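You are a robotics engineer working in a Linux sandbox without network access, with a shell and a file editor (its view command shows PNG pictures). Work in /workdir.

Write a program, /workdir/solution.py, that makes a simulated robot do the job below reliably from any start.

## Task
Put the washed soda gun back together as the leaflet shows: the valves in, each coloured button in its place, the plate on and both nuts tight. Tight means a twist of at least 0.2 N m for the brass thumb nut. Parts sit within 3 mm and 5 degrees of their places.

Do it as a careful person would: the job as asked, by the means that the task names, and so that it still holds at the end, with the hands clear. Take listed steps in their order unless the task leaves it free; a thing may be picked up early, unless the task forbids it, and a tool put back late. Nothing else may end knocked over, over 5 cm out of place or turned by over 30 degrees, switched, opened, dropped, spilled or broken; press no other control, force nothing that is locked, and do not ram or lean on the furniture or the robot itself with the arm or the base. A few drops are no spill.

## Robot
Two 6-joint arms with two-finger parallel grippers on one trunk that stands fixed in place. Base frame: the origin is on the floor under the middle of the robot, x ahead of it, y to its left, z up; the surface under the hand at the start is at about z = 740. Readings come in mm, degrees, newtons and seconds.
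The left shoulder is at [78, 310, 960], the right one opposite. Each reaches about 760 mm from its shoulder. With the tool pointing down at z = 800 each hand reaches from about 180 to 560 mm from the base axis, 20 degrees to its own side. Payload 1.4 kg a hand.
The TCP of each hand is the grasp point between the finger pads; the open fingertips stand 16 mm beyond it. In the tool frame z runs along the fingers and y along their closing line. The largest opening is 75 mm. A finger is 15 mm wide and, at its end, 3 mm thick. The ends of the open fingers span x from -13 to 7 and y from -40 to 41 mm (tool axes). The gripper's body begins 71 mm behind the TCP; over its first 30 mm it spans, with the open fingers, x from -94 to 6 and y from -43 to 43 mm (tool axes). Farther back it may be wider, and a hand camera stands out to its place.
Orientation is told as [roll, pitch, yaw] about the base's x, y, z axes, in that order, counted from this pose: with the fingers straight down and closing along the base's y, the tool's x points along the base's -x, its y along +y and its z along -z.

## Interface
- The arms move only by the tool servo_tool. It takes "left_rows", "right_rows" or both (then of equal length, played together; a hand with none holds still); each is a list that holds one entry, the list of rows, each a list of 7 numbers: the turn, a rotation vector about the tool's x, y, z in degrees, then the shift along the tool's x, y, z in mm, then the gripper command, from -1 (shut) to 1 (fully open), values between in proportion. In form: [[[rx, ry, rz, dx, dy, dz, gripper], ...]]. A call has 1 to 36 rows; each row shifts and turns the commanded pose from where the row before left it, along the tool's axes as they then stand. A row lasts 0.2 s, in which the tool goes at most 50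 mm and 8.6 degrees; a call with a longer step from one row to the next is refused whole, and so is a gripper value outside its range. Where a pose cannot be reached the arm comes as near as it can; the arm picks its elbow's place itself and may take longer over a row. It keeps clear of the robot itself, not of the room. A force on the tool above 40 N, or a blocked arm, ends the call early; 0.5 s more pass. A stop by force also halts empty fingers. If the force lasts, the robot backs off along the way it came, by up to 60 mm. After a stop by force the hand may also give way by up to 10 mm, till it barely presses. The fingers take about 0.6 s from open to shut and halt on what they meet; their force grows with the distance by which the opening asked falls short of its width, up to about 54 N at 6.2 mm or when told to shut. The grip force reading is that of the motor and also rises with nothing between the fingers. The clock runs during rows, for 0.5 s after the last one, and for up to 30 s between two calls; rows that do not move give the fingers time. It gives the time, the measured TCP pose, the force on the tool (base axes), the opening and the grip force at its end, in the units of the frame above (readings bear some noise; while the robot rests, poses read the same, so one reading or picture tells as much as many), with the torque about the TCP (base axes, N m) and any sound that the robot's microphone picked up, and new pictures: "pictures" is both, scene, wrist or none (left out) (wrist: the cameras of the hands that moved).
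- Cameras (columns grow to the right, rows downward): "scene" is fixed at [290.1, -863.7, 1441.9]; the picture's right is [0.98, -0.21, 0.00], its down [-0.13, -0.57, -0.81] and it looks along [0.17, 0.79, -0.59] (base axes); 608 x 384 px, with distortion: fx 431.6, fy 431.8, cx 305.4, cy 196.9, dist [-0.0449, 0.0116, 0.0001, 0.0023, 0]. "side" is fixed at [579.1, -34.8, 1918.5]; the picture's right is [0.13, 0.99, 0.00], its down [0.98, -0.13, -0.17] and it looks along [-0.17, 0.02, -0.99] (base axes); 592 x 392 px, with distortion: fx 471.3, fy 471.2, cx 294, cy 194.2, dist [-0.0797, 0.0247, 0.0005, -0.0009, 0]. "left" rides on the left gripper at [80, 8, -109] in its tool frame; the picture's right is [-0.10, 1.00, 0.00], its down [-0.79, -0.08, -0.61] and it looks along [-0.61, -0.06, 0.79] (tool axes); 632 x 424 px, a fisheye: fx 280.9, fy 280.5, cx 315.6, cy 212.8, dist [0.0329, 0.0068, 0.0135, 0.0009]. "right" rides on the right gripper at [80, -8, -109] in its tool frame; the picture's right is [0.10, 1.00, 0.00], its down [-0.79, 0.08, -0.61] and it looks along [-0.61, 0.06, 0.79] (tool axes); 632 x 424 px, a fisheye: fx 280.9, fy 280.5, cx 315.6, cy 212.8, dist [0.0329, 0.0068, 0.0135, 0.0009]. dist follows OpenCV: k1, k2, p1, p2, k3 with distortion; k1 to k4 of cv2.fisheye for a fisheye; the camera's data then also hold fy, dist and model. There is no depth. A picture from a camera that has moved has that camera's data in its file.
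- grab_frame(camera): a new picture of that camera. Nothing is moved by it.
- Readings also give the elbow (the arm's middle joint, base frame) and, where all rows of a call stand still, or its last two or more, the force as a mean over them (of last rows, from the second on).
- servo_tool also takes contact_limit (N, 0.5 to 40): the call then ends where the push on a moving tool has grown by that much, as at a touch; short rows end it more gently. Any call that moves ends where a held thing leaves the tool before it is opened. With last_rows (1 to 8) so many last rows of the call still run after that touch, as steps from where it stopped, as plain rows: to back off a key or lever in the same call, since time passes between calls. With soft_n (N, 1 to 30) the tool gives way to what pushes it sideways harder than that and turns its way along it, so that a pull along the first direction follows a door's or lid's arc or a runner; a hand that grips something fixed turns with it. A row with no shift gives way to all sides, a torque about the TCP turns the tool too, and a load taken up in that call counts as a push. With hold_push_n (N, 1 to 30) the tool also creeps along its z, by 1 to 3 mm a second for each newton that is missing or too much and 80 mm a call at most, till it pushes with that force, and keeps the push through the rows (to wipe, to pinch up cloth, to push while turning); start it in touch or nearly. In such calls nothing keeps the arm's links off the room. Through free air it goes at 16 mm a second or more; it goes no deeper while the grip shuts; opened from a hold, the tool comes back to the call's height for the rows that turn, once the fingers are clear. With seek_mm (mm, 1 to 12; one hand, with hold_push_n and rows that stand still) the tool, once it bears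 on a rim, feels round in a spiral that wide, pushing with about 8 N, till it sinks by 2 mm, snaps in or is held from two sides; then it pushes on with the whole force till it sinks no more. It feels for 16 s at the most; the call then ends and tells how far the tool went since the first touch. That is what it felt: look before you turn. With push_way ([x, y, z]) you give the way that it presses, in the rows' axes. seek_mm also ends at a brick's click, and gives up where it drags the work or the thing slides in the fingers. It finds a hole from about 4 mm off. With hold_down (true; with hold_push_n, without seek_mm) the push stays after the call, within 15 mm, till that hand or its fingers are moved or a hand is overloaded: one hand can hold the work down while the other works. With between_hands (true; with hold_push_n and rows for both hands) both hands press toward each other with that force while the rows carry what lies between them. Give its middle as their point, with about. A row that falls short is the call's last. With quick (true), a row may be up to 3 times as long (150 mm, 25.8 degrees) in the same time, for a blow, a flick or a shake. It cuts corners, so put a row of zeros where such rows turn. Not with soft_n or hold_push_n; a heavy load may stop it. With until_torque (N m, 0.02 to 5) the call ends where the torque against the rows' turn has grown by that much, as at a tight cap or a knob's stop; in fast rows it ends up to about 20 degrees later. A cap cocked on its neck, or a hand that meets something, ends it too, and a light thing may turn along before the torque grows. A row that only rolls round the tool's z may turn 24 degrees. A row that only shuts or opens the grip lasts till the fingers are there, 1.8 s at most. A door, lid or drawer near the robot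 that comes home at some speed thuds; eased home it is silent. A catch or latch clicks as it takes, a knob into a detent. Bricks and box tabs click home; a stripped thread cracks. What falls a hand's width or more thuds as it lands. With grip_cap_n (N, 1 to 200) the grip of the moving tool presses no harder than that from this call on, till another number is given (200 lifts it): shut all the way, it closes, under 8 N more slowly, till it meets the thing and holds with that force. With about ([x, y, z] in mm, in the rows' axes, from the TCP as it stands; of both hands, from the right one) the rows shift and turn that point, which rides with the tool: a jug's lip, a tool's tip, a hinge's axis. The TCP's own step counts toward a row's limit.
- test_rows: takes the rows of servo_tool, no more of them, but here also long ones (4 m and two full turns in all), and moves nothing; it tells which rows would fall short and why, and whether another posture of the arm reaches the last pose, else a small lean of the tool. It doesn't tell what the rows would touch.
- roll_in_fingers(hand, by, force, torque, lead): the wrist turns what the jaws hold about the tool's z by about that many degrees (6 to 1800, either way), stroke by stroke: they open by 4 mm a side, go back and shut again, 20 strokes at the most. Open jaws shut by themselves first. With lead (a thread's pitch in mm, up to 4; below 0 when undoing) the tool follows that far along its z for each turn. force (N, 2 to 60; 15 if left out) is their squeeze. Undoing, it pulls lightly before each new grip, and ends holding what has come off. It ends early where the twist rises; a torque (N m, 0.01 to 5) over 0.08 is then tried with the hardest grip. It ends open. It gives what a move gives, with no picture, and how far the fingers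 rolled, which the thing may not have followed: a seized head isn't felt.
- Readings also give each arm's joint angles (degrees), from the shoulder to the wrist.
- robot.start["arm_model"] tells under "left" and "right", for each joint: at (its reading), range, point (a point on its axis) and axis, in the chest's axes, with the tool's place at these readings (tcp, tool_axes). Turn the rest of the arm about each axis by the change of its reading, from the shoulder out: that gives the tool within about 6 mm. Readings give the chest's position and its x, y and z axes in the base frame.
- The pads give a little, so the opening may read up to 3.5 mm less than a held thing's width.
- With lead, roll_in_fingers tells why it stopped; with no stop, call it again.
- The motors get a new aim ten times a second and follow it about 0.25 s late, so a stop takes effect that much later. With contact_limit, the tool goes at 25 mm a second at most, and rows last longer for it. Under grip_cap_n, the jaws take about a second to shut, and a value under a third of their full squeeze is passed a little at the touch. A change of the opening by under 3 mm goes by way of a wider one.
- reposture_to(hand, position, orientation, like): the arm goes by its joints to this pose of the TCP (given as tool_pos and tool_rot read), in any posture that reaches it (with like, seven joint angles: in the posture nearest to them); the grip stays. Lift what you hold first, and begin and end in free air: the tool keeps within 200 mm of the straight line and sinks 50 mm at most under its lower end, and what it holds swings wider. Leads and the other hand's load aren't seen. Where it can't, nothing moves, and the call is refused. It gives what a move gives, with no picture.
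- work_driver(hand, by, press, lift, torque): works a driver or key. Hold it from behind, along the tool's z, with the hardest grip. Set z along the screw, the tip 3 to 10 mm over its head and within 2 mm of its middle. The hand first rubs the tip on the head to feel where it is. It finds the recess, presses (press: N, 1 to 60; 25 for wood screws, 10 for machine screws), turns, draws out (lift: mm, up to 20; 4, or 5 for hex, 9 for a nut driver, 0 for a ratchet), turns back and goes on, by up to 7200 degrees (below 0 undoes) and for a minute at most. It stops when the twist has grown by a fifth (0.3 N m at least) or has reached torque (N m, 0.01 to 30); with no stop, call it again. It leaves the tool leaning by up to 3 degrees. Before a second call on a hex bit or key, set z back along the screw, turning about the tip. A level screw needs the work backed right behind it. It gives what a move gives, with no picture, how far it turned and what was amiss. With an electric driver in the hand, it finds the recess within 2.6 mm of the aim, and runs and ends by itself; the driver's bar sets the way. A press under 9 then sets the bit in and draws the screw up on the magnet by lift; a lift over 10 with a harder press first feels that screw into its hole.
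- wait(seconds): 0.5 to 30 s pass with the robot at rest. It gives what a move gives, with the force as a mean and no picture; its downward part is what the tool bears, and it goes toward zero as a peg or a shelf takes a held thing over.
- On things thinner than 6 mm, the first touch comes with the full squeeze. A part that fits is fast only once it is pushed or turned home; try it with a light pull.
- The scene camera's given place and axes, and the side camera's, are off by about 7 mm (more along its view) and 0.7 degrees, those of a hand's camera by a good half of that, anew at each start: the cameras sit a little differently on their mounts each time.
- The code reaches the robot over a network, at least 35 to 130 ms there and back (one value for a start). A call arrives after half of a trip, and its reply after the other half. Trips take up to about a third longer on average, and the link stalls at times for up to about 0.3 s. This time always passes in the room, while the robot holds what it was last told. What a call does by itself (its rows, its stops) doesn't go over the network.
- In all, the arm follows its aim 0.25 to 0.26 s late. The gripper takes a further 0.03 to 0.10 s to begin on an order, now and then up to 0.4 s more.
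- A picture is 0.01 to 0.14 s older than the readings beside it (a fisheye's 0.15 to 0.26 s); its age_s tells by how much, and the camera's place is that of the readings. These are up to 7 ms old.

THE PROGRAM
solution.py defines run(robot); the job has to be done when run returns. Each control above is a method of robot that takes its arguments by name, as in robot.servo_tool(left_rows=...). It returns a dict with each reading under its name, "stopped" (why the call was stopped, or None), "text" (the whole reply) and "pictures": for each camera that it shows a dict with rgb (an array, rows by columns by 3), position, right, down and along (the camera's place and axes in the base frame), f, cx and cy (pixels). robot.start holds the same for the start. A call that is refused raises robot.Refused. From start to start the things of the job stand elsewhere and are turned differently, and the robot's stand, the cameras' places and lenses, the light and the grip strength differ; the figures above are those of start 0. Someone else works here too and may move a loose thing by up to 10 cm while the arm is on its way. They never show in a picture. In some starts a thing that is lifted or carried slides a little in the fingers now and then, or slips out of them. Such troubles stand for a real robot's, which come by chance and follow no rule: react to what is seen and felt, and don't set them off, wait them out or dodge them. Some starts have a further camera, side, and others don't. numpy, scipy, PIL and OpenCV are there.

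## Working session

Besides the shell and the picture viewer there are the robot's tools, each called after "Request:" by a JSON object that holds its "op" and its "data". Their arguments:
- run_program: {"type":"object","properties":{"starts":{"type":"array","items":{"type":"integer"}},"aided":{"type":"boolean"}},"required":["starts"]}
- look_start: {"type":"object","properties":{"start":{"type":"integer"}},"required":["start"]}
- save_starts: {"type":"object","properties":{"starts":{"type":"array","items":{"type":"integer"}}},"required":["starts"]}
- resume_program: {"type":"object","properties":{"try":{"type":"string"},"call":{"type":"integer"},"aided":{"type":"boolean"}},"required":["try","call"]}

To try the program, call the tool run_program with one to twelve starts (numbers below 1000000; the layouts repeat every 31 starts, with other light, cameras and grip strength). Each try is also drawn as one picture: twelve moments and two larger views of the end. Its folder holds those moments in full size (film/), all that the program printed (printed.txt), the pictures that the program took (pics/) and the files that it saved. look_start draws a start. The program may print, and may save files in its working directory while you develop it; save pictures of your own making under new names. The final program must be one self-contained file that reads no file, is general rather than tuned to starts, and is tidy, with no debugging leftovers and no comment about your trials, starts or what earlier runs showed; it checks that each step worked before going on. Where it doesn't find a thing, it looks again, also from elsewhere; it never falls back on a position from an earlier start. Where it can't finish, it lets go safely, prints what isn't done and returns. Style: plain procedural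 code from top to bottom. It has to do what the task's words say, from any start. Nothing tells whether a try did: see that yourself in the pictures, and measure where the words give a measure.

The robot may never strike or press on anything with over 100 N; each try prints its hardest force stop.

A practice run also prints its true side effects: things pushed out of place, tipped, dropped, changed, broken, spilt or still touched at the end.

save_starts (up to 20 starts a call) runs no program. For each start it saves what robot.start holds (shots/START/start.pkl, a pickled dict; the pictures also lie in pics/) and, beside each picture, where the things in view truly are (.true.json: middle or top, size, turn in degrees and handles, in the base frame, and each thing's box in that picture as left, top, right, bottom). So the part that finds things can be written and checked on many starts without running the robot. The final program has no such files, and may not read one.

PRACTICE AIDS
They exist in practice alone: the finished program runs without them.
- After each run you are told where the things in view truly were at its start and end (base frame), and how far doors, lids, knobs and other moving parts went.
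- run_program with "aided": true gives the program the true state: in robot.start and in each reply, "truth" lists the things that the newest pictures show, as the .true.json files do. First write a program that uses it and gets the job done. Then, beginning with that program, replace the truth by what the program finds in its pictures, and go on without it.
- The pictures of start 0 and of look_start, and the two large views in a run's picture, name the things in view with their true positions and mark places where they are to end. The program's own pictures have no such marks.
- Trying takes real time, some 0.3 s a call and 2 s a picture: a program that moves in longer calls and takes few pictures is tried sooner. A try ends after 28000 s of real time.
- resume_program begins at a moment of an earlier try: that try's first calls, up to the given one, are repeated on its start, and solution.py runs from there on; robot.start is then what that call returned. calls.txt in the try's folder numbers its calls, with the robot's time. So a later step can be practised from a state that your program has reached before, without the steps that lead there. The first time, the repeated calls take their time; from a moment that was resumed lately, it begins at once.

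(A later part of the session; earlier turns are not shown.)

```bash
cd /workdir; sed -n 420,760p src/f_steps.py
```

```text
    up = job.gun['R'][:, 2]
    R = swing(R @ job.grip['R'][:, 2], up) @ R
    twist = (bearing(R @ job.grip['R'][:, 0] @ job.gun['R']) + 90) % 180 - 90 if job.held is job.plate else 0
    return about(up, -twist) @ R


def off_seat(seat):
    """Looks at gun and held part; returns how far the part's foot is from where it belongs, and the line of sight to it."""
    view = look(job.grip['hand'])
    sight_held(view)
    if job.held is not job.plate:
        sight_gun(view)
    foot = SOLIDS[seat['kind']][0, 2] * Z
    off = place_on(job.held, foot) - place_on(seated(seat), foot)
    trace('off seat', off @ view['R'][:, :2], 'over entry', off[2] - SEATING[seat['kind']][1], 'tilt', angle_between(job.held['R'][:, 2], job.gun['R'][:, 2]), 'yaw', bearing(job.held['R'][:, 0] @ job.gun['R']))  #DEV
    return off, unit(job.held['p'] - view['eye'])


def tool_over(seat, R, height):
    """The tool's pose, near these axes, with the held part square over its seat by this much."""
    R = squared(R)
    p = place_on(seated(seat), height * Z) - R @ job.grip['p']
    if joints_at(job.grip['hand'], p + 10 * Z, R)[1] < 0.5 or angle_between(R[:, 2], -Z) > 42:
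        raise Trouble('the %s sits badly in the fingers' % seat['kind'])
    return p, R


def press_home(seat, R):
    """Pushes the held part on, gently at first; tells whether it got to its seat, and how high over that it is.

    A valve that is gripped low is stopped short by the fingertips, and drops the rest of the way when it is let go.
    """
    hand = job.grip['hand']
    for force in (3, 7):
        home, R = tool_over(seat, R, -1)
        home = home + job.lag[hand]
        path = line(hand, pose_of(hand)['p'] + job.lag[hand], home, R, 4)
        follow(hand, path + [joints_for(hand, home, R, -push * Z) for push in (force / 2, force, force)])
        off, sight = off_seat(seat)
        aside, high = off @ unit(np.cross(sight, Z)), off @ unit(Z - sight * sight[2])
        trace('home', force, 'aside', aside, 'high', high, 'along', off @ sight)  #DEV
        short = 5 if job.held is job.plate else 6 if seat['kind'] == 'valve' and force > 3 else 1.8
        upright = angle_between(job.held['R'][:, 2], job.gun['R'][:, 2]) < 6
        if upright and abs(aside) < 2 and -3.5 < high < short and abs(off @ sight) < 8:
            return True, off[2]
    return False, off[2]


def approach(seat, R, side):
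    """Brings the held part over its seat and fits both; the plate, which hides the gun from there, stops beside it first."""
    hand, (p, R) = job.grip['hand'], tool_over(seat, R, SEATING[seat['kind']][1] + 28)
    aside = R[:, 1] * 55 * side * (seat['kind'] == 'plate')
    view = travel(hand, max(p + aside, p - aside, key=lambda place: min(joints_at(hand, place, R)[1], 20)), R)
    sight_held(view, True)
    sight_gun(view)
    lower(hand, *tool_over(seat, R, SEATING[seat['kind']][1] + 8), 4)
    off_seat(seat)


def put_on(seat, R):
    """Slides the held part onto its seat, aiming anew by the pictures whenever it lands on the rim."""
    hand, part, depth = job.grip['hand'], job.held, SEATING[seat['kind']][1]
    for attempt, dither in enumerate((0, 0, 0, 1.2, -1.2, 0, 2.2, -2.2, 0, 1.2, -1.2, 0, 2.8, -2.8, 0)):
        if attempt == 0 or part is job.plate:
            approach(seat, R, (-1) ** attempt)
        p, R = tool_over(seat, R, depth - 8)
        p = p + dither * unit(R[:, 0] * [1, 1, 0])
        follow(hand, descent(hand, p, R, RISE + 5))
        trace('put', dither, 'arm miss', (p - pose_of(hand)['p']) @ about(Z, joints_of(hand)[0]))  #DEV
        learn_lag(hand, (p - pose_of(hand)['p']) * [1, 1, 0])
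        off, sight = off_seat(seat)
        home, high = press_home(seat, R) if off[2] < depth - 2 else (False, off[2])
        if home:
            return leave_on(seat)
        # On the rim the foot's height is known, and that tells how far from the camera a small part truly is.
        if abs(off[2] - depth) < 4.5 and high > off[2] - 2 and part is not job.plate:
            part['p'] = part['p'] - 0.8 * sight * (off[2] - depth) / sight[2]
            note_grip(pose_of(hand))
        lift(hand, 8 + max(0, depth - high), False)
    raise Trouble('the %s does not go on' % seat['kind'])


def leave_on(seat):
    """Lets the held part go on its seat and makes sure that it stays there."""
    part = job.held
    part.update(seated(seat), seat=seat)
    job.gun['riders'].append(part)
    view = let_go(2.5 if part['kind'] == 'button' else 5)
    sight_gun(view)
    trace('seated', presence([view], part, seat), true_near(view, part['kind'], part['p']), true_near(view, 'gun', part['p']))  #DEV
    if presence([view], part, seat) < 0:
        raise Trouble('the %s does not show on its seat' % part['kind'])


def turn_round(hand, pivot, p, R, angles, rise=0):
    return [joints_for(hand, pivot + about(Z, a) @ (p - pivot) + rise * Z, about(Z, a) @ R) for a in angles]


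def plan_strokes(nut):
    """The hand, lean and run of headings that turn a nut furthest in one stroke."""
    best, headings = (-np.inf,), np.arange(150, -151, -10.0)
    for hand in HANDS:
        for lean in (5, 10, 15, 20, 25, 30):
            R = attitude(headings, lean + 0 * headings)
            joints, room = joints_at(hand, nut['p'] + 5 * Z - R @ pad_point(np.array(lean), 9) + 15 * Z, R)
            fine = np.flatnonzero((room > 12) & (np.abs(joints[:, 5]) < 85))
            for run in np.split(fine, np.flatnonzero(np.diff(fine) > 1) + 1):
                if len(run) > 2 and len(run) - lean / 5 > best[0]:
                    best = len(run) - lean / 5, hand, lean, headings[run]
    if len(best) == 1:
        raise Trouble('the nut is out of reach')
    return best[1:]


def stroke(hand, nut, p, R, sweep):
    """Turns the gripped nut clockwise, in smaller steps once the thread may run out; tells how far, and if it is tight."""
    done, twist = 0, 0
    while done < sweep and twist < TIGHT:
        step = min(sweep - done, 5 if twist > TIGHT / 2 else 10 if nut['turned'] + done > THREAD - 200 else 40)
        follow(hand, turn_round(hand, nut['p'], p, R, -np.linspace(done, done + step, 2 + int(step / 7))[1:]))
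        done, twist = done + step, job.reply[hand + '_moment'][2]
        if job.reply[hand + '_width'] < 20:
            raise Trouble('the fingers have slipped off the nut')
    trace('stroke', done, 'turned', nut['turned'] + done, 'twist', twist)  #DEV
    return done, twist >= TIGHT


def screw_down(seat):
    """Turns a nut down stroke by stroke, till it holds against a twist well over the one that is asked for."""
    nut = part_on(seat)
    hand, lean, headings = plan_strokes(nut)
    R = attitude(headings[0], lean)
    trace('strokes', hand, lean, headings[[0, -1]])  #DEV
    sight_gun(travel(hand, nut['p'] + 50 * Z, R, 38))
    while nut.setdefault('turned', 0) < 2 * THREAD:
        nut['p'] = seated(seat)['p'] - min(nut['turned'], THREAD) / 360 * Z
        p = nut['p'] + 5 * Z - R @ pad_point(np.array(lean), 9)
        lower(hand, p, R, 2.5, 20)
        shut_on(hand, 25)
        done, held_fast = stroke(hand, nut, p, R, headings[0] - headings[-1])
        nut['turned'] += done
        # A stop before the thread can have run out counts only if the next stroke meets it at once as well.
        nut['tight'], nut['stopped'] = held_fast and (nut['turned'] > THREAD - 250 or nut.get('stopped') and done <= 40), held_fast
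        follow(hand, [joints_of(hand)])
        set_opening(hand, 38)
        if nut['tight']:
            view = lift(hand, 40)
            trace('tight', true_near(view, 'nut', nut['p']))  #DEV
            return
        follow(hand, turn_round(hand, nut['p'], p, R, np.arange(-done, 0, 15), 20))
    raise Trouble('the nut does not get tight')


def pull(hand, p, R, pad, stud, shift):
    """Draws the gripped stud along in short, gentle pulls.

    Feet that hang over the board's edge would take the board along. There the gun is walked like a
    cupboard: tipped to one side while it is slack, then drawn on so that the raised foot lands on the board.
    """
    way, far = unit(shift), 0
    centres, axes = (values[:, 0] for values in trailed(stud, flat(way)[None]))
    follow(hand, [joints_for(hand, p, R, force * Z, pad) for force in (3, 6, 9)])
    for step in range(int(length(shift) / 9) + 6):
        k, ahead = int(np.clip(far / 10, 0, 24)), min(far + 28, length(shift) + 12)
        sway = (-1) ** step * int(climbing(centres, axes)[k])
        axis = np.array([axes[k].real, axes[k].imag, 0])
        side, tipped = sway * np.cross(axis, Z), about(axis, 6 * sway) @ R
        slack = [joints_for(hand, p + (far + 4) * way + 12 * side, tipped, 4 * Z + 8 * side, pad)] * 5 * abs(sway)
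        taut = joints_for(hand, p + ahead * way + 12 * side, tipped, 13 * Z + 4 * way + 2 * side, pad)
        slack and (follow(hand, np.linspace(commanded(hand), slack[0], 5)[1:]), trace('slack', (pose_of(hand)['p'] - p) @ np.array([way, np.cross(axis, Z), Z]).T, 'roll', turn_of(pose_of(hand)['R'] @ R.T) @ axis))  #DEV
        follow(hand, slack[:1] + list(np.linspace(slack[0] if slack else commanded(hand), taut, 6)[1:]))
        far = (pose_of(hand)['p'] - p) @ way
        trace('pull', sway, (pose_of(hand)['p'] - p) @ np.array([way, np.cross(axis, Z), Z]).T, 'roll', turn_of(pose_of(hand)['R'] @ R.T) @ axis, 'F', job.reply[hand + '_contact_force'] @ np.array([way, np.cross(axis, Z), Z]).T, 'over', overhang(centres, axes)[k].round())  #DEV
        if far > length(shift) - 8:
            break


def drag_gun(stud, shift):
    """Eases the gun up by a stud, within the hand's payload, and draws it along the table."""
    _, hand, (heading, lean) = grips_on_stud(stud, shift)
    R, pad = attitude(heading, lean), pad_point(lean, STUD_HOLD[1])
    sight_gun(travel(hand, place_on(job.gun, STUDS[stud] + STUD_HOLD[0] * Z) - R @ pad + 35 * Z, R, 22))
    p = place_on(job.gun, STUDS[stud] + STUD_HOLD[0] * Z) - R @ pad
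    lower(hand, p, R, 2)
    shut_on(hand, STUD_HOLD[2])
    pull(hand, p, R, pad, stud, shift)
    here = np.r_[pose_of(hand)['p'][:2], p[2]]
    trace('dragged', here - p, 'of', shift)  #DEV
    follow(hand, [joints_for(hand, here, R, share * 13 * Z, pad) for share in np.linspace(1, 0, 8)])
    here = pose_of(hand)['p']
    follow(hand, [joints_for(hand, here, R)] * 2)
    set_opening(hand, 26)
    axis = trailed(stud, flat(unit(here - p))[None])[1][min(24, round(length(here - p) / 10)), 0]
    axes = about(Z, np.angle(axis, deg=True))
    shift_thing(job.gun, (here + R @ pad - axes @ STUDS[stud] - job.gun['p']) * [1, 1, 0], axes @ job.gun['R'].T)
    view = lift(hand, 40)
    trace('gun guess', job.gun['p'], bearing(job.gun['R'][:, 0]), true_near(view, 'gun', p), true_near(view, 'board', p))  #DEV
    refind_gun()


# ---------------------------------------------------------------- the job

def make_room(urgency):
    """Draws the gun to where both hands can work on it and it bars no part, and rakes in the parts that are too far off."""
    for _ in range(16):
        level = overhang(flat(job.gun['p']), flat(job.gun['R'][:, 0])).max() < 0 and tilt_of(job.gun) < 3
        job.gun['rest'] = (GUN_TOP, Z) if level else (job.gun['p'][2], job.gun['R'][:, 2])
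        plan = plan_drag((job.drags + 3 * len(job.gun['riders'])) / urgency ** 2)
        if not plan:
            far = [part for part in job.loose if from_shoulders(part['p']).min() > 600]
            if any(rake(part) for part in far if not any(ways_to_hold(hand, part, obstacles(job.loose)) for hand in HANDS)):
                continue
            return
        stud, shift, poses, in_the_way = plan
        if all(relay(part, poses) for part in in_the_way):
            job.drags += 1
            job.failed_pulls.append((stud, flat(unit(shift))))
            drag_gun(stud, shift)
            job.failed_pulls.pop()


def fit(seat):
    """Puts a part on its seat; a part that lies or is far off is first stood up nearby."""
    for attempt in range(7):
        if not parts_for(seat):
            raise Trouble('the %s is not in sight' % seat['kind'])
        part = min(parts_for(seat), key=lambda part: from_shoulders(part['p']).min() + 3 * tilt_of(part))
        _, grip, R = plan_seating(part, seat)
        grip and trace('FIT', seat['name'].replace(' ', '_'), part['p'], grip['hand'], grip['heading'], grip['lean'], grip['cost'])  #DEV
        if not grip or attempt < 2 and grip['cost'] > 5 and (plan_relay(part) or grip)['cost'] < grip['cost'] - 4:
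            relay(part)
        elif take(part, grip):
            return put_on(seat, R)
    raise Trouble('the %s does not come to stand within reach' % seat['kind'])


def get_clear():
    """Lets go of what is not to be carried, raises the hand that moved last and sets down what it holds."""
    hand = job.hand
    if job.held and job.reply[hand + '_width'] < 4:
        if job.held is job.plate:
            job.plate.update(p=np.r_[pose_of(hand)['p'][:2], BOARD + 2.5])
            job.loose.append(job.plate)
        job.held = job.grip = None
    if not job.held and job.width[hand] == 0:
        set_opening(hand, job.reply[hand + '_width'] + 12)
    if pose_of(hand)['p'][2] < GUN_TOP + 70:
        lift(hand, 35, False)
    if job.held:
        set_down()


def covered(seat):
    """Tells whether what has been put on since keeps the part on this seat in its place."""
    later = [part['seat'] for part in job.gun['riders'] if SEAT_ORDER.index(part['kind']) > SEAT_ORDER.index(seat['kind'])]
    return part_on(seat).get('tight') or any(one['kind'] != 'button' or (one['place'] == seat['place']).all() for one in later)


def review_seats(views):
    """Corrects what is taken to be on the gun: a part may have come off, and one thought lost may be on after all."""
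    for seat in SEATS:
        part = part_on(seat)
        if part and not covered(seat) and presence(views, part, seat) < 0:
            trace('OFF', seat['name'])  #DEV
            job.gun['riders'] = [one for one in job.gun['riders'] if one is not part]
            job.loose += [part] * (part is job.plate)
    seat = next((seat for seat in SEATS if not part_on(seat)), None)
    if seat and presence(views, seated(seat), seat) > (0.1 if seat['kind'] == 'plate' else 0.25):
        trace('ADOPT', seat['name'])  #DEV
        part = job.plate if seat['kind'] == 'plate' else {}
        part.update(seated(seat), seat=seat)
        job.gun['riders'].append(part)
        job.loose = [one for one in job.loose if length(one['p'] - part['p']) > 8]


def recover():
    """After trouble, finds anew whatever may have moved round the hand and the last part, and then all that still lacks."""
    places = np.array([pose_of(job.hand)['p'], job.focus])
    get_clear()
    review_seats(refind_gun())
    if loose('plate') and length((job.plate['p'] - places)[:, :2]).min() < 170:
        refind_plate()
    refind_parts(places)


def steps_left():
    """What is still to be done, in the leaflet's order: name, step and seat."""
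    steps = []
    for seat in SEATS:
        steps += [(seat['name'], fit, seat)] * (not part_on(seat))
        if seat['kind'] == 'nut' and not (part_on(seat) or {}).get('tight'):
            steps.append(('tightening ' + seat['name'], screw_down, seat))
    return steps


def work():
    """Does step after step; after trouble it puts things in order and tries again."""
    troubles, surveyed, orderly = [], False, False
    while steps_left():
        name = steps_left()[0][0] if surveyed else 'looking the table over'
        try:
            if not orderly:
                (recover if surveyed else survey)()
                surveyed = True
                make_room(max(1, troubles.count(name)))
                orderly = True
                continue
            name, step, seat = steps_left()[0]
            trace('STEP', name)  #DEV
            step(seat)
        except Trouble as trouble:
            print('%s: %s' % (name, trouble))
            troubles, orderly = troubles + [name], False
            if troubles.count(name) == ATTEMPTS:
                return


def run(robot):
    begin(robot)
    work()
    for step in (get_clear, lambda: park('left'), lambda: park('right')):
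        try:
            step()
        except Trouble as trouble:
            print('while clearing the hands: %s' % trouble)
    print('not done: ' + ', '.join(step[0] for step in steps_left()) if steps_left() else 'done')
```

```bash
cd /workdir; cat src/c_parts.py; cat src/d_motion.py; cat dev/p3.py; cat dev/ed.py
```

```text
# ---------------------------------------------------------------- finding the small parts

NEEDED = {'valve': 6, 'button': 6, 'nut': 2}
LYING_TILT = {'valve': 84, 'button': 96, 'nut': 90}
# Heights on a valve that are bright, black, bright, black and bright: it wears two O-rings.
VALVE_BANDS = [-11.5, -8.7, -5.2, -1.6, 1.5]
SURE, FAINT = 0.5, 0.27


def find_leaflet(views):
    """Fits the leaflet, which stands behind the board's right half and leans back."""
    guesses = [new_thing('leaflet', place_on(job.board, [x, 270, 120]), job.board['R'] @ about(X, 61)) for x in (265, 310, 355, 400)]
    shares = [adjust(views, [one], [40, 40, 2, 2, 2, 8], (28, 20, 12, 7, 4, 2.5), [job.gun])[0] for one in guesses]
    return guesses[int(np.argmax(shares))]


def study(view):
    """Adds to a view the maps by which small parts are told: edge directions, corners, colour and dark lines."""
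    rgb = smoothed(view)
    image = np.sqrt(rgb + 10) * 16
    slope = cv2.Scharr(image, -1, 1, 0) / 32 + 1j * cv2.Scharr(image, -1, 0, 1) / 32
    direction, energy = (slope ** 2).sum(2), (np.abs(slope) ** 2).sum(2)
    maps = np.dstack([direction.real, direction.imag, energy]).astype(np.float32)
    wide = cv2.GaussianBlur(maps, (0, 0), 3.5)
    corner = np.log1p(np.maximum(0.47 * wide[..., 2] - length(wide[..., :2]) / 2, 0) / 6)
    vivid = np.clip((1 - (rgb.min(2) + 12) / (rgb.max(2) + 12) - 0.25) / 0.2, 0, 1)
    grey = view['rgb'].mean(2, np.float32) + 25
    dark = np.clip(2.5 - 2.5 * grey / cv2.morphologyEx(grey, cv2.MORPH_CLOSE, np.ones((5, 5), np.uint8)), 0, 1)
    area = open_area(view)[..., None]
    direction = np.dstack([maps[..., :2] / (maps[..., 2:] + 30) * area, area])
    return dict(view, area=view['area'].copy(), direction=direction, corner=corner, vivid=vivid, dark=dark)


def blot_out(views, thing):
    """Takes a thing that is known out of studied views, so that it cannot pass for another."""
    for view in views:
        outline = cv2.convexHull(project(view, edges_of(thing, view)[:, :3]).clip(-999, 1999).round().astype(np.int32))
        for name, margin in (('direction', 2), ('area', 5)):
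            cv2.fillConvexPoly(view[name], outline, 0)
            cv2.polylines(view[name], [outline], True, 0, 2 * margin + 1)


def part_at(kind, spot, axis, ground):
    return new_thing(kind, [spot[0], spot[1], ground + resting_height(kind, axis)], swing(Z, axis))


def axes_at(tilt, step):
    return about(Z, np.arange(0, 360, step)) @ about(Y, tilt) @ Z


def tilt_of(part):
    return angle_between(part['R'][:, 2], Z)


def inner_points(part):
    """Points inside a part, wide enough apart to tell the colour of most of its picture."""
    return place_on(part, [(0.5 * solid[4] * x, 0.5 * solid[4] * y, z) for solid in SOLIDS[part['kind']]
                           for z in np.arange(solid[2] + 2.5, solid[3] - 2, 3.5) for x, y in ((1, 0), (0, 1), (-1, 0), (0, -1))])


def likeness(view, part, shifts, others):
    """How well a view shows the part at each of these shifts from its place, and what share of it is in sight.

    Edges of one direction alone count for little, for any straight line has those.
    """
    rows = edges_of(part, view)
    rows = rows[~hidden_by(part, rows[:, :3], view['eye'])]
    weights = rows[:, 6] / rows[:, 6].sum() * in_sight(view, None, rows[:, :3], others)
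    pixels, normals = in_picture(view, rows)
    moves = (project(view, part['p'] + shifts) - project(view, part['p']))[..., None, :]
    wanted = np.c_[normals[:, 0] ** 2 - normals[:, 1] ** 2, 2 * normals[:, 0] * normals[:, 1]]
    found = sample(view['direction'], pixels + moves)
    agreement, seen = (found[..., 0] * wanted[:, 0] + found[..., 1] * wanted[:, 1]) * weights, found[..., 2] @ weights
    score = agreement.sum(-1) - 0.6 * length(agreement @ (wanted - weights @ wanted / (weights.sum() + 1e-6)))
    vivid = sample(view['vivid'], project(view, inner_points(part)) + moves).mean(-1)
    if part['kind'] != 'valve':
        return score - 0.3 * seen * (1 - vivid), seen
    front = bearing((view['eye'] - part['p']) @ part['R'])
    arcs = place_on(part, 4.25 * about(Z, front + np.arange(-40, 41, 20)) @ X + np.multiply.outer(VALVE_BANDS, Z)[:, None])
    low, ring, between, upper, high = np.moveaxis(sample(view['dark'], project(view, arcs) + moves[..., None, :]).mean(-1), -1, 0)
    return score + seen * (0.25 * np.maximum(ring + upper - between - np.maximum(low, high), 0) - 0.3 * vivid), seen


def best_match(views, guesses, span, step, others=(), plane=(X, Y)):
    """The best of these guesses, shifted in the plane to where it scores highest; several views may differ a little."""
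    steps = np.arange(-span, span + 0.01, step)
    shifts, best = np.stack(np.meshgrid(steps, steps), -1) @ plane, None
    slack = np.arange(-round(3 / step), round(3 / step) + 1) * step
    for part in guesses:
        total, count = 0, 0.05
        for view in views:
            score, seen = likeness(view, part, shifts, others)
            if len(views) > 1:
                score = grey_dilation(score, structure=-0.008 * np.add.outer(slack ** 2, slack ** 2))
            near = min(1, 200 / length(part['p'] - view['eye'])) ** 3
            total, count = total + near * score, count + near * (0.75 * seen + 0.25)
        scores = total / count
        if not best or scores.max() > best['score']:
            best = dict(part, p=part['p'] + shifts.reshape(-1, 3)[scores.argmax()], score=scores.max())
    return best


def polish(views, part, others):
    """Fits a part that rests on something closely to the first view, and scores it anew in all."""
    part = best_match(views[:1], [part], 3, 0.75, others)
    loose = 0.2 if abs(tilt_of(part) - 90) > 85 else 4
    adjust(views[:1], [part], [2.5, 2.5, 0.4 + loose / 8, loose / 2, loose / 2, 10], (2.5, 2, 1.5), others)
    return dict(part, score=best_match(views, [part], 1.5 * len(views), 0.75, others)['score'])


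def could_rest(part):
    """Tells whether a part in this pose would stand or lie on something, or lean between two things."""
    points = place_on(part, EDGES[part['kind']][:, :3])
    gaps = np.array([points[:, 2].min() - TABLE] + [distance_to(thing, points).min() for thing in (job.board, job.plate, job.gun)])
    steady = np.abs(tilt_of(part) - np.array([0, 180, LYING_TILT[part['kind']], 64 * (part['kind'] == 'nut')])).min() < 12
    return gaps.min() > -4 and (gaps < 3).sum() >= (1 if steady else 2)


def identify(views, spot, toppled):
    """The small part that explains the pictures of this spot best, either on end or, if asked, toppled as well."""
    others = [thing for thing in (job.board, job.gun, job.plate) if distance_to(thing, spot + 3 * Z) < 90]
    grounds = np.unique(ground_at(spot + 16 * np.vstack([axes_at(90, 90), Z])).round())
    found = [best_match(views, [part_at(kind, spot, axis, ground)], 13.5, 1.5, others)
             for kind in NEEDED for axis in (Z, -Z)[:1 + (kind != 'valve')] for ground in grounds]
    if toppled:
        vivid = np.mean([sample(cv2.blur(view['vivid'], (7, 7)), project(view, spot[None] - 3 * Z)) for view in views])
        for kind in ['valve'] * bool(vivid < 0.6) + ['button', 'nut'] * bool(vivid > 0.15):
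            rings = [(axes_at(LYING_TILT[kind], 15), ground) for ground in grounds]
            rings += [(axes_at(tilt, 30), grounds[0]) for tilt in (35, 62, 120) if len(grounds) > 1 or kind == 'nut']
            found += [best_match(views, [part_at(kind, spot, axis, ground) for axis in axes], 12, 1.5, others) for axes, ground in rings]
    found = [polish(views, part, others) for part in sorted(found, key=lambda part: -part['score'])[:4] if part['score'] > FAINT / 2]
    for part in found:
        part['score'] -= 0.03 * (tilt_of(part) > 10) + 0.2 * (not could_rest(part)) + 0.05 * (distance_to(job.gun, part['p']) < 16)
    return max(found, key=lambda part: part['score'], default=None)


def sight_weights(view, points):
    """How well a view shows each of these points: 0 if hidden, 1 from close by."""
    seen = in_sight(view, view['area'], points, [job.gun, job.leaflet])
    return seen * np.minimum(1, 200 / length(points - view['eye'])) ** 2


def clearest(views, point):
    """Up to three views that show a point well, from sides as different as may be."""
    weights = np.array([sight_weights(view, point + [Z, -7 * Z]).mean() for view in views])
    sights, chosen = np.array([point - view['eye'] for view in views]), []
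    while len(chosen) < 3 and weights.max() > 0.15:
        chosen.append(weights.argmax())
        weights = weights * (1 - 0.6 * np.exp(-(angle_between(sights, sights[chosen[-1]]) / 25) ** 2))
        weights[chosen] = 0
    return [views[k] for k in chosen]


def table_grid(cell, ceiling=30):
    """Points 10 mm over the table and all on it that is under the ceiling, as far round the board as a part may get."""
    xs, ys = np.meshgrid(np.arange(-480, 480, cell), np.arange(-200, 330, cell))
    points = place_on(job.board, np.stack([xs, ys, 0 * xs + ceiling], -1))
    points[..., 2] = ground_at(points) + 10
    return points


def may_hold_part(points):
    """Rules out the gun, the plate, the leaflet, the rack and what is beyond the table's edge."""
    local = (points - job.board['p']) @ job.board['R']
    rack = (np.abs(local[..., :2] - SOLIDS['board'][1, :2]) < SOLIDS['board'][1, 4:6] - 2).all(-1)
    apart = np.min([distance_to(thing, points) for thing in (job.plate, job.gun, job.leaflet)], axis=0)
    return ~rack & (local[..., 1] > -197) & (apart > 5)


def likely_spots(views, centre, radius, ceiling=30):
    """Places round a centre where all studied views that see them show something small, the clearest first."""
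    grid = table_grid(3.0, ceiling)
    coarse, total, count = grid[::2, ::2], 0, 0.15
    for view in views:
        weight = cv2.resize(sight_weights(view, coarse.reshape(-1, 3)).reshape(coarse.shape[:2]), grid.shape[1::-1])
        total, count = total + weight * sample(view['corner'], project(view, grid)), count + weight
    vote = (total / count * may_hold_part(grid) * (length((grid - centre)[..., :2]) < radius)).astype(np.float32)
    peaks = (vote == cv2.dilate(vote, np.ones((5, 5), np.uint8))) & (vote > 1.3) & (grid[..., 2] > BOARD + ceiling - 50)
    return list(grid[peaks][np.argsort(-vote[peaks])][:40])


def colour_of(views, part):
    """A button's colour, as logarithms: red over green, green over blue, and brightness against the table."""
    found = []
    for view in views:
        rgb = sample(view['rgb'], project(view, inner_points(part))) * view['balance'] + 8
        rgb = np.log(np.median(rgb[np.argsort(rgb.min(1) / rgb.max(1))[:len(rgb) * 2 // 3]], axis=0))
        found.append([rgb[0] - rgb[1], rgb[1] - rgb[2], rgb.max() - np.log(view['level'])])
    return np.median(found, axis=0)


def lacking():
    known = [part['kind'] for part in job.loose + job.gun['riders']]
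    return [kind for kind, count in NEEDED.items() if known.count(kind) < count]


def gather(views, centre, radius, least, ceiling=30):
    """Adds to the loose parts those that these views show round a place; returns the spots that stay unexplained."""
    views, spots = [study(view) for view in views], []
    for thing in job.loose + job.gun['riders']:
        blot_out(views, thing)
    for toppled, enough in ((False, SURE), (True, least)):
        found, spots = [], likely_spots(views, centre, radius, ceiling) if lacking() else []
        for spot in spots:
            seen_from = clearest(views, spot)
            part = seen_from and all(distance_to(part, spot) > 5 for part in job.loose) and identify(seen_from, spot, toppled)
            part and trace('spot', toppled, spot.round(), len(seen_from), part['kind'], part['p'].round(), round(tilt_of(part)), part['score'])  #DEV
            if part and part['score'] > enough:
                found.append((dict(part, hue=colour_of(seen_from, part)), seen_from))
        for part, seen_from in sorted(found, key=lambda pair: -pair[0]['score']):
            if (part['kind'] in lacking() and all(length(part['p'] - one['p']) > 12 for one in job.loose + job.gun['riders'])
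                    and best_match(seen_from, [part], 3, 0.75, [job.board, job.gun])['score'] > enough - 0.03):
                trace('FOUND', part['kind'], part['p'], 'tilt', tilt_of(part), bearing(part['R'][:, 2]), part['score'], part['hue'])  #DEV
                job.loose.append(part)
                blot_out(views, part)
    return [spot for spot in spots if all(distance_to(part, spot) > 10 for part in job.loose)]


# ---------------------------------------------------------------- moving the arms

# Friction holds each joint this far behind its command; a small swing to one side first makes that repeatable.
PLAY = np.array([0.2, 0.6, 0.45, 0.35, 0.25, 0.3])
UNSTICK = np.array([0.9, -2.5, -1.2, 1.2, 1.5, 1.5])
PARKED = {'left': np.array([20.0, 5, 90, 82, 0, 0]), 'right': np.array([-25.0, 5, 90, 82, 0, 0])}
RISE = 30.0
# An arm that is held much farther than this from its command counts as blocked.
STRETCH = 74.0


def hand_balls(hand, width):
    """The hand as balls in its tool frame: middle, radius and the margin that each should keep."""
    heights = np.array([16.5, 11, 5, -2, -10, -20, -32, -46, -60])
    back, inner, outer = [np.interp(heights, FINGER[:, 0], FINGER[:, k]) for k in (1, 2, 3)]
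    balls = [(x, side * (width / 2 + y), z, 0, 1.5 + 0.3 * (16.5 - z))
             for z, far, *ys in zip(heights, back, inner, outer) for side in (1, -1)
             for x in np.linspace(far, FINGER_FRONT, 3) for y in (ys if z > 0 else ys[1:])]
    balls += [(x, y, -86, 15, 22) for x in (-79, -43, -7) for y in (-32, 0, 32)]
    balls += [(-44, 0, z, 36, 22) for z in (-125, -166, -240)]
    return np.array(balls + [(40, 0, -112, 16, 22), (86, 8 if hand == 'left' else -8, -117, 24, 22)])


def obstacles(without=()):
    things = [job.stand, job.wall, job.board, job.leaflet, job.gun, *job.gun['riders'], *job.loose]
    return [thing for thing in things if not any(thing is one for one in without)]


def crowding(balls, p, R, things, floor=TABLE):
    """How hemmed in the hand is at these poses: 0 in the open, 1 where it touches."""
    points = p[:, None] + balls[:, :3] @ R.swapaxes(1, 2)
    gaps = points[..., 2] - floor
    for thing in things:
        near = length(points - thing['p']) < RADIUS[thing['kind']] + balls[:, 3:].sum(1)
        wary = 4 * any(thing is part for part in job.loose)
        gaps[near] = np.minimum(gaps[near], distance_to(thing, points[near]) - wary)
    return np.maximum(1 - (gaps - balls[:, 3]) / balls[:, 4], 0).max(1)


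def joints_of(hand):
    joints = read_joints(job.reply, hand)
    return joints + joint_errors(hand, joints)


def commanded(hand):
    return job.command[hand] + joint_errors(hand, job.command[hand])


def joints_for(hand, p, R, force=None, at=(0, 0, 0)):
    """Joint angles for a pose; with a force, those at which the soft joints exert it there at a point of the tool."""
    joints = joints_at(hand, p, R)[0]
    if force is None:
        return joints
    nearby, axes = tool_pose(hand, joints + 0.1 * np.eye(6))
    levers = (nearby + axes @ at - p - R @ at) / np.radians(0.1) / 1000
    strain = levers @ force / STIFFNESS
    return joints + strain * min(1, STRETCH / (length(strain @ (nearby - p)) / 0.1 + 1))


def rows_through(hand, corners):
    """Rows that take the arm through these joint angles, rounded as the robot takes them, and where they end."""
    steps, rows = [], []
    for a, b in zip(corners, corners[1:]):
        p, R = arm_pose(np.linspace(a, b, 11))
        pace = max(length(np.diff(p, axis=0)).max() / 40, length(turn_of(R[:-1].swapaxes(1, 2) @ R[1:])).max() / 8)
        steps += list(np.linspace(a, b, int(10 * pace) + 2)[1:])
    at, axes = arm_pose(corners[0])
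    for p, R in zip(*arm_pose(np.array(steps))):
        spin, shift = turn_of(axes.T @ R).round(2), ((p - at) @ axes).round(1)
        at, axes = at + axes @ shift, axes @ turn(spin)
        rows.append([*spin.tolist(), *shift.tolist(), job.width[hand] / 37.5 - 1])
    return rows, arm_joints(at, axes)[0]


def take_command(hand):
    """Rows count from the commanded pose, which is known only once it has been given outright."""
    job.command[hand], job.lag[hand] = read_joints(job.reply, hand), np.zeros(3)
    position, orientation, like = (list(job.reply[hand + key]) for key in ('_tool_pos', '_tool_rot', '_joint angles'))
    try:
        job.reply = job.robot.reposture_to(hand=hand, position=position, orientation=orientation, like=like)
    except job.robot.Refused as refusal:
        print('the %s arm keeps its last command: %s' % (hand, refusal))
    said(hand, job.command[hand], 0, 'take command')  #DEV


def follow(hand, path, width=None, picture=False):
    """Takes the arm through these joint angles; returns a view from where it ends if asked to."""
    job.hand, job.width[hand] = hand, job.width[hand] if width is None else float(np.clip(width, 0, 75))
    path = np.vstack([*path] + [path[-1]] * picture)
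    rows, end = rows_through(hand, np.vstack([job.command[hand], path - joint_errors(hand, path - joint_errors(hand, path))]))
    for first in range(0, len(rows), 36):
        pictures = 'wrist' if picture and first + 36 >= len(rows) else 'none'
        try:
            job.reply = job.robot.servo_tool(**{hand + '_rows': [rows[first:first + 36]]}, pictures=pictures)
            stopped = job.reply['stopped'] or next((key for key in job.reply if 'out of reach' in key), None)
        except job.robot.Refused as refusal:
            stopped = str(refusal)
        said(hand, path[-1], len(rows), stopped)  #DEV
        if stopped:
            take_command(hand)
            raise Trouble(stopped)
    job.command[hand] = end
    return new_view(hand, job.reply) if picture else None


def pose_of(hand):
    return dict(zip('pR', tool_pose(hand, joints_of(hand))))


def set_opening(hand, width):
    follow(hand, [commanded(hand)] * 2, width)


def route(hand, goal):
    """The way to these joint angles that keeps best clear of everything, the load included."""
    balls = hand_balls(hand, job.width[hand])
    if job.held:
        ends = SOLIDS[job.held['kind']][:, 4].max() * np.array([-X, 0 * X, X])
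        balls = np.vstack([balls, np.c_[place_on(job.grip, ends), [[30 if job.held is job.plate else 15, 0]] * 3]])
    balls[:, 4] = 35
    things, start, best = obstacles(), commanded(hand), (np.inf, None)
    higher = [[end - [0, rise, 0, 0, 0, 0] for rise in (0, 8, 18)] + [np.r_[end[0], PARKED[hand][1:4], end[4:]]]
              for end in (start, goal)]

    def cost(a, b):
        steps = np.linspace(a, b, int(np.abs(b - a)[:3].max() / 1.5 + np.abs(b - a)[3:].max() / 6) + 2)
        p, R = tool_pose(hand, steps)
        return (0.02 + crowding(balls, p, R, things, BOARD + 25) ** 4)[1:].sum()

    for first in higher[0]:
        for second in higher[1]:
            total = cost(start, first) + cost(second, goal)
            total += cost(first, second) if total < best[0] else 0
            best = (total, [first, second, goal]) if total < best[0] else best
    return best[1]


def park(hand):
    if np.abs(commanded(hand) - PARKED[hand]).max() > 8:
        follow(hand, route(hand, PARKED[hand]))


def travel(hand, p, R, width=None):
    """Brings the hand to a pose in free air, with the other one out of its way; returns the view from there."""
    park(HANDS[1 - HANDS.index(hand)])
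    return follow(hand, route(hand, joints_for(hand, p, R)), width, picture=True)


def line(hand, a, b, R, step, force=None, at=(0, 0, 0)):
    return [joints_for(hand, p, R, force, at) for p in np.linspace(a, b, int(length(b - a) / step) + 2)[1:]]


def descent(hand, p, R, rise=RISE):
    """A way down to a pose on which each joint ends by moving the same way every time, and so lags alike."""
    p = p + job.lag[hand]
    path = np.array([joints_for(hand, p + rise * Z, R)] + line(hand, p + rise * Z, p, R, 7.6))
    path[:, 1] -= np.linspace(1, 0, len(path)) * max(0, path[0, 1] - path[-1, 1] + 2.5)
    return list(np.vstack([path[0], [path[0] + UNSTICK] * 2, path[0], path]) - np.sign(UNSTICK) * PLAY)


def learn_lag(hand, miss):
    job.lag[hand] = np.clip(job.lag[hand] + 0.35 * np.clip(miss, -4, 4), -6, 6)


def lower(hand, p, R, leeway=1.5, rise=RISE):
    """Comes down to a pose in free air, anew till the arm is within the leeway of its height."""
    for _ in range(4):
        follow(hand, descent(hand, p, R, rise))
        miss = p - pose_of(hand)['p']
        trace('lower miss', miss, 'had', job.lag[hand])  #DEV
        learn_lag(hand, miss)
        if abs(miss[2]) < leeway and length(miss[:2]) < leeway + 1:
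            break


def look(hand):
    """Eases the joints, so that none is about to slip, and takes a picture."""
    return follow(hand, [joints_of(hand)], picture=True)


def lift(hand, height, picture=True):
    """Goes straight up, or by the shoulder alone where the arm cannot; returns the view from there."""
    path = [joints_of(hand)]
    p, R = tool_pose(hand, path[0])
    for rise in np.linspace(0, height, int(height / 8) + 2)[1:]:
        joints, room = joints_at(hand, p + rise * Z, R)
        path.append(joints if room > 6 else path[-1] - [0, 1.2, 0, 0, 0, 0])
    return follow(hand, [joints + 1.5 * PLAY * np.clip(path[-1] - path[0], -1, 1) for joints in path[1:]], picture=picture)


def look_at(point, distance, earlier=()):
    """Takes a picture of a point from about this far, and from another side than the earlier ones."""
    best = np.inf, None
    heading, lean, up, far = combinations(np.arange(-120, 121, 20), (-15, 5, 25, 45), (0, 18), distance * np.array([1, 1.25, 1.6]))
    R = attitude(heading, lean)
    sight = rotated(R, about(Y, up - 18) @ Z)
    eyes = point - far[:, None] * sight
    cost = 2 * far / distance + ((angle_between(sight, -Z) - 38) / 30) ** 2 + up / 90
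    cost += 9 * np.any([hidden_by(thing, eyes, point + offset) for thing in (job.gun, job.leaflet)
                        for offset in (-6 * Z, 12 * X, -12 * X, 12 * Y, -12 * Y)], axis=0)
    for view in earlier:
        cost += 1.5 * np.exp(-(angle_between(sight, point - view['eye']) / 25) ** 2)
    for hand in HANDS:
        p = eyes - R @ job.mount[hand]['p']
        joints, room = joints_at(hand, p, R)
        total = np.where(room > 8, cost + np.abs(joints - commanded(hand)).max(1) / 150, np.inf)
        balls = hand_balls(hand, 8)
        balls[:, 4] = 30
        total[room > 8] += 30 * crowding(balls, p[room > 8], R[room > 8], obstacles(), BOARD + 15) ** 2
        best = (total.min(), (hand, p[total.argmin()], R[total.argmin()])) if total.min() < best[0] else best
    return travel(*best[1], 8) if best[0] < 22 else None
from p2 import *
def w2(s):
    reset(pickle.load(open("/workdir/shots/0/start.pkl","rb"))); world(s); job.drags=0; job.failed_grips=[]; job.failed_pulls=[]; job.stand=new_thing("stand",900*Z,np.eye(3))
    job.wall = new_thing('wall', place_on(job.board, -790 * X), job.board['R'])
def sim_relay(part,shunned=()):
    grip=plan_relay(part,shunned)
    if not grip: return None
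    if grip['cost']>4: print('  costly relay',part['kind'],part['p'].round(),round(tilt_of(part)),grip['hand'],round(grip['heading']),grip['lean'],round(grip['cost'],1))
    spots=free_spots(part,shunned)
    cost,R,place=min((way_to_set_down(grip,part,up,*spots) for up in (True,False)),key=lambda w:w[0])
    ax=R@grip['axis']; up=angle_between(ax,Z)<25
    if part is job.plate: part.update(p=place,R=about(Z,bearing(R[:,0])))
    else: part.update(part_at(part['kind'],place,Z if up else about(Z,bearing(ax))@about(Y,LYING_TILT[part['kind']])@Z,ground_at(place)))
    return True
if __name__=='__main__':
  for s in [int(a) for a in sys.argv[1:] if a!='-v'] or range(31):
    w2(s); t0=time.time(); relays=0; drags=[]; fails=[]; leans=[]
    for k in range(8):
        d=plan_drag(job.drags)
        if not d:
            far=[(part,min(W,key=lambda w:w['cost'])) for part in job.loose if from_shoulders(part['p']).min() > 600 and not plan_relay(part) for W in [[w for h in HANDS for w in ways_to_rake(h,part,obstacles([part]))]] if W]
            if not far: break
            part,w=far[0]; drags.append(('rake',w['hand'],int(w['lean']),round(w['cost'],1))); part['p']=part['p']-20*w['outward']; continue
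        stud,shift,poses,blockers=d
        for part in blockers:
            relays+=1
            if not sim_relay(part,poses): fails.append(('blocker',part['kind'],part['p'].round()))
        job.gun=poses[0]; job.drags+=1; drags.append((stud,int(length(shift)),len(blockers)))
    for seat in SEATS:
            C=loose(seat['kind'])
            if not C: continue
            part=min(C,key=lambda p:from_shoulders(p['p']).min()+3*tilt_of(p))
            for i in range(5):
                cost,grip,R=plan_seating(part,seat)
                if grip: leans.append('%s%d'%(grip['hand'][0],grip['lean'])+('!%d'%cost if cost>6 else '')); break
                relays+=1
                if not sim_relay(part): break
            if not grip: fails.append((seat['kind'],part['p'].round().tolist(),round(tilt_of(part)),round(bearing(part['R'][:,2]))))
            forget(part); part.update(seated(seat),seat=seat); job.gun['riders'].append(part)
    print(s,'%.0fs'%(time.time()-t0),'drags',drags,'gun',job.gun['p'][:2].round(),round(bearing(job.gun['R'][:,0])),'relays',relays,' '.join(leans),'FAIL' if fails else '',*fails,flush=True)
def sub(f,a,b,n=1):
    f='/workdir/src/'+[x for x in __import__('os').listdir('/workdir/src') if x.startswith(f)][0]
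    s=open(f).read(); assert s.count(a)>=1,(f,a); assert n==0 or s.count(a)==n,(f,a,s.count(a)); open(f,'w').write(s.replace(a,b))
def put(f,name,text):
    "replace the top-level function name by text"
    import re
    f='/workdir/src/'+[x for x in __import__('os').listdir('/workdir/src') if x.startswith(f)][0]
    s=open(f).read(); a=s.index('\ndef %s('%name)+1; m=re.search(r'\n\n\n(?=\S)',s[a:]); b=a+m.start() if m else len(s)-1
    open(f,'w').write(s[:a]+text.strip('\n')+s[b:] if text else s[:a]+s[b+3:])
```

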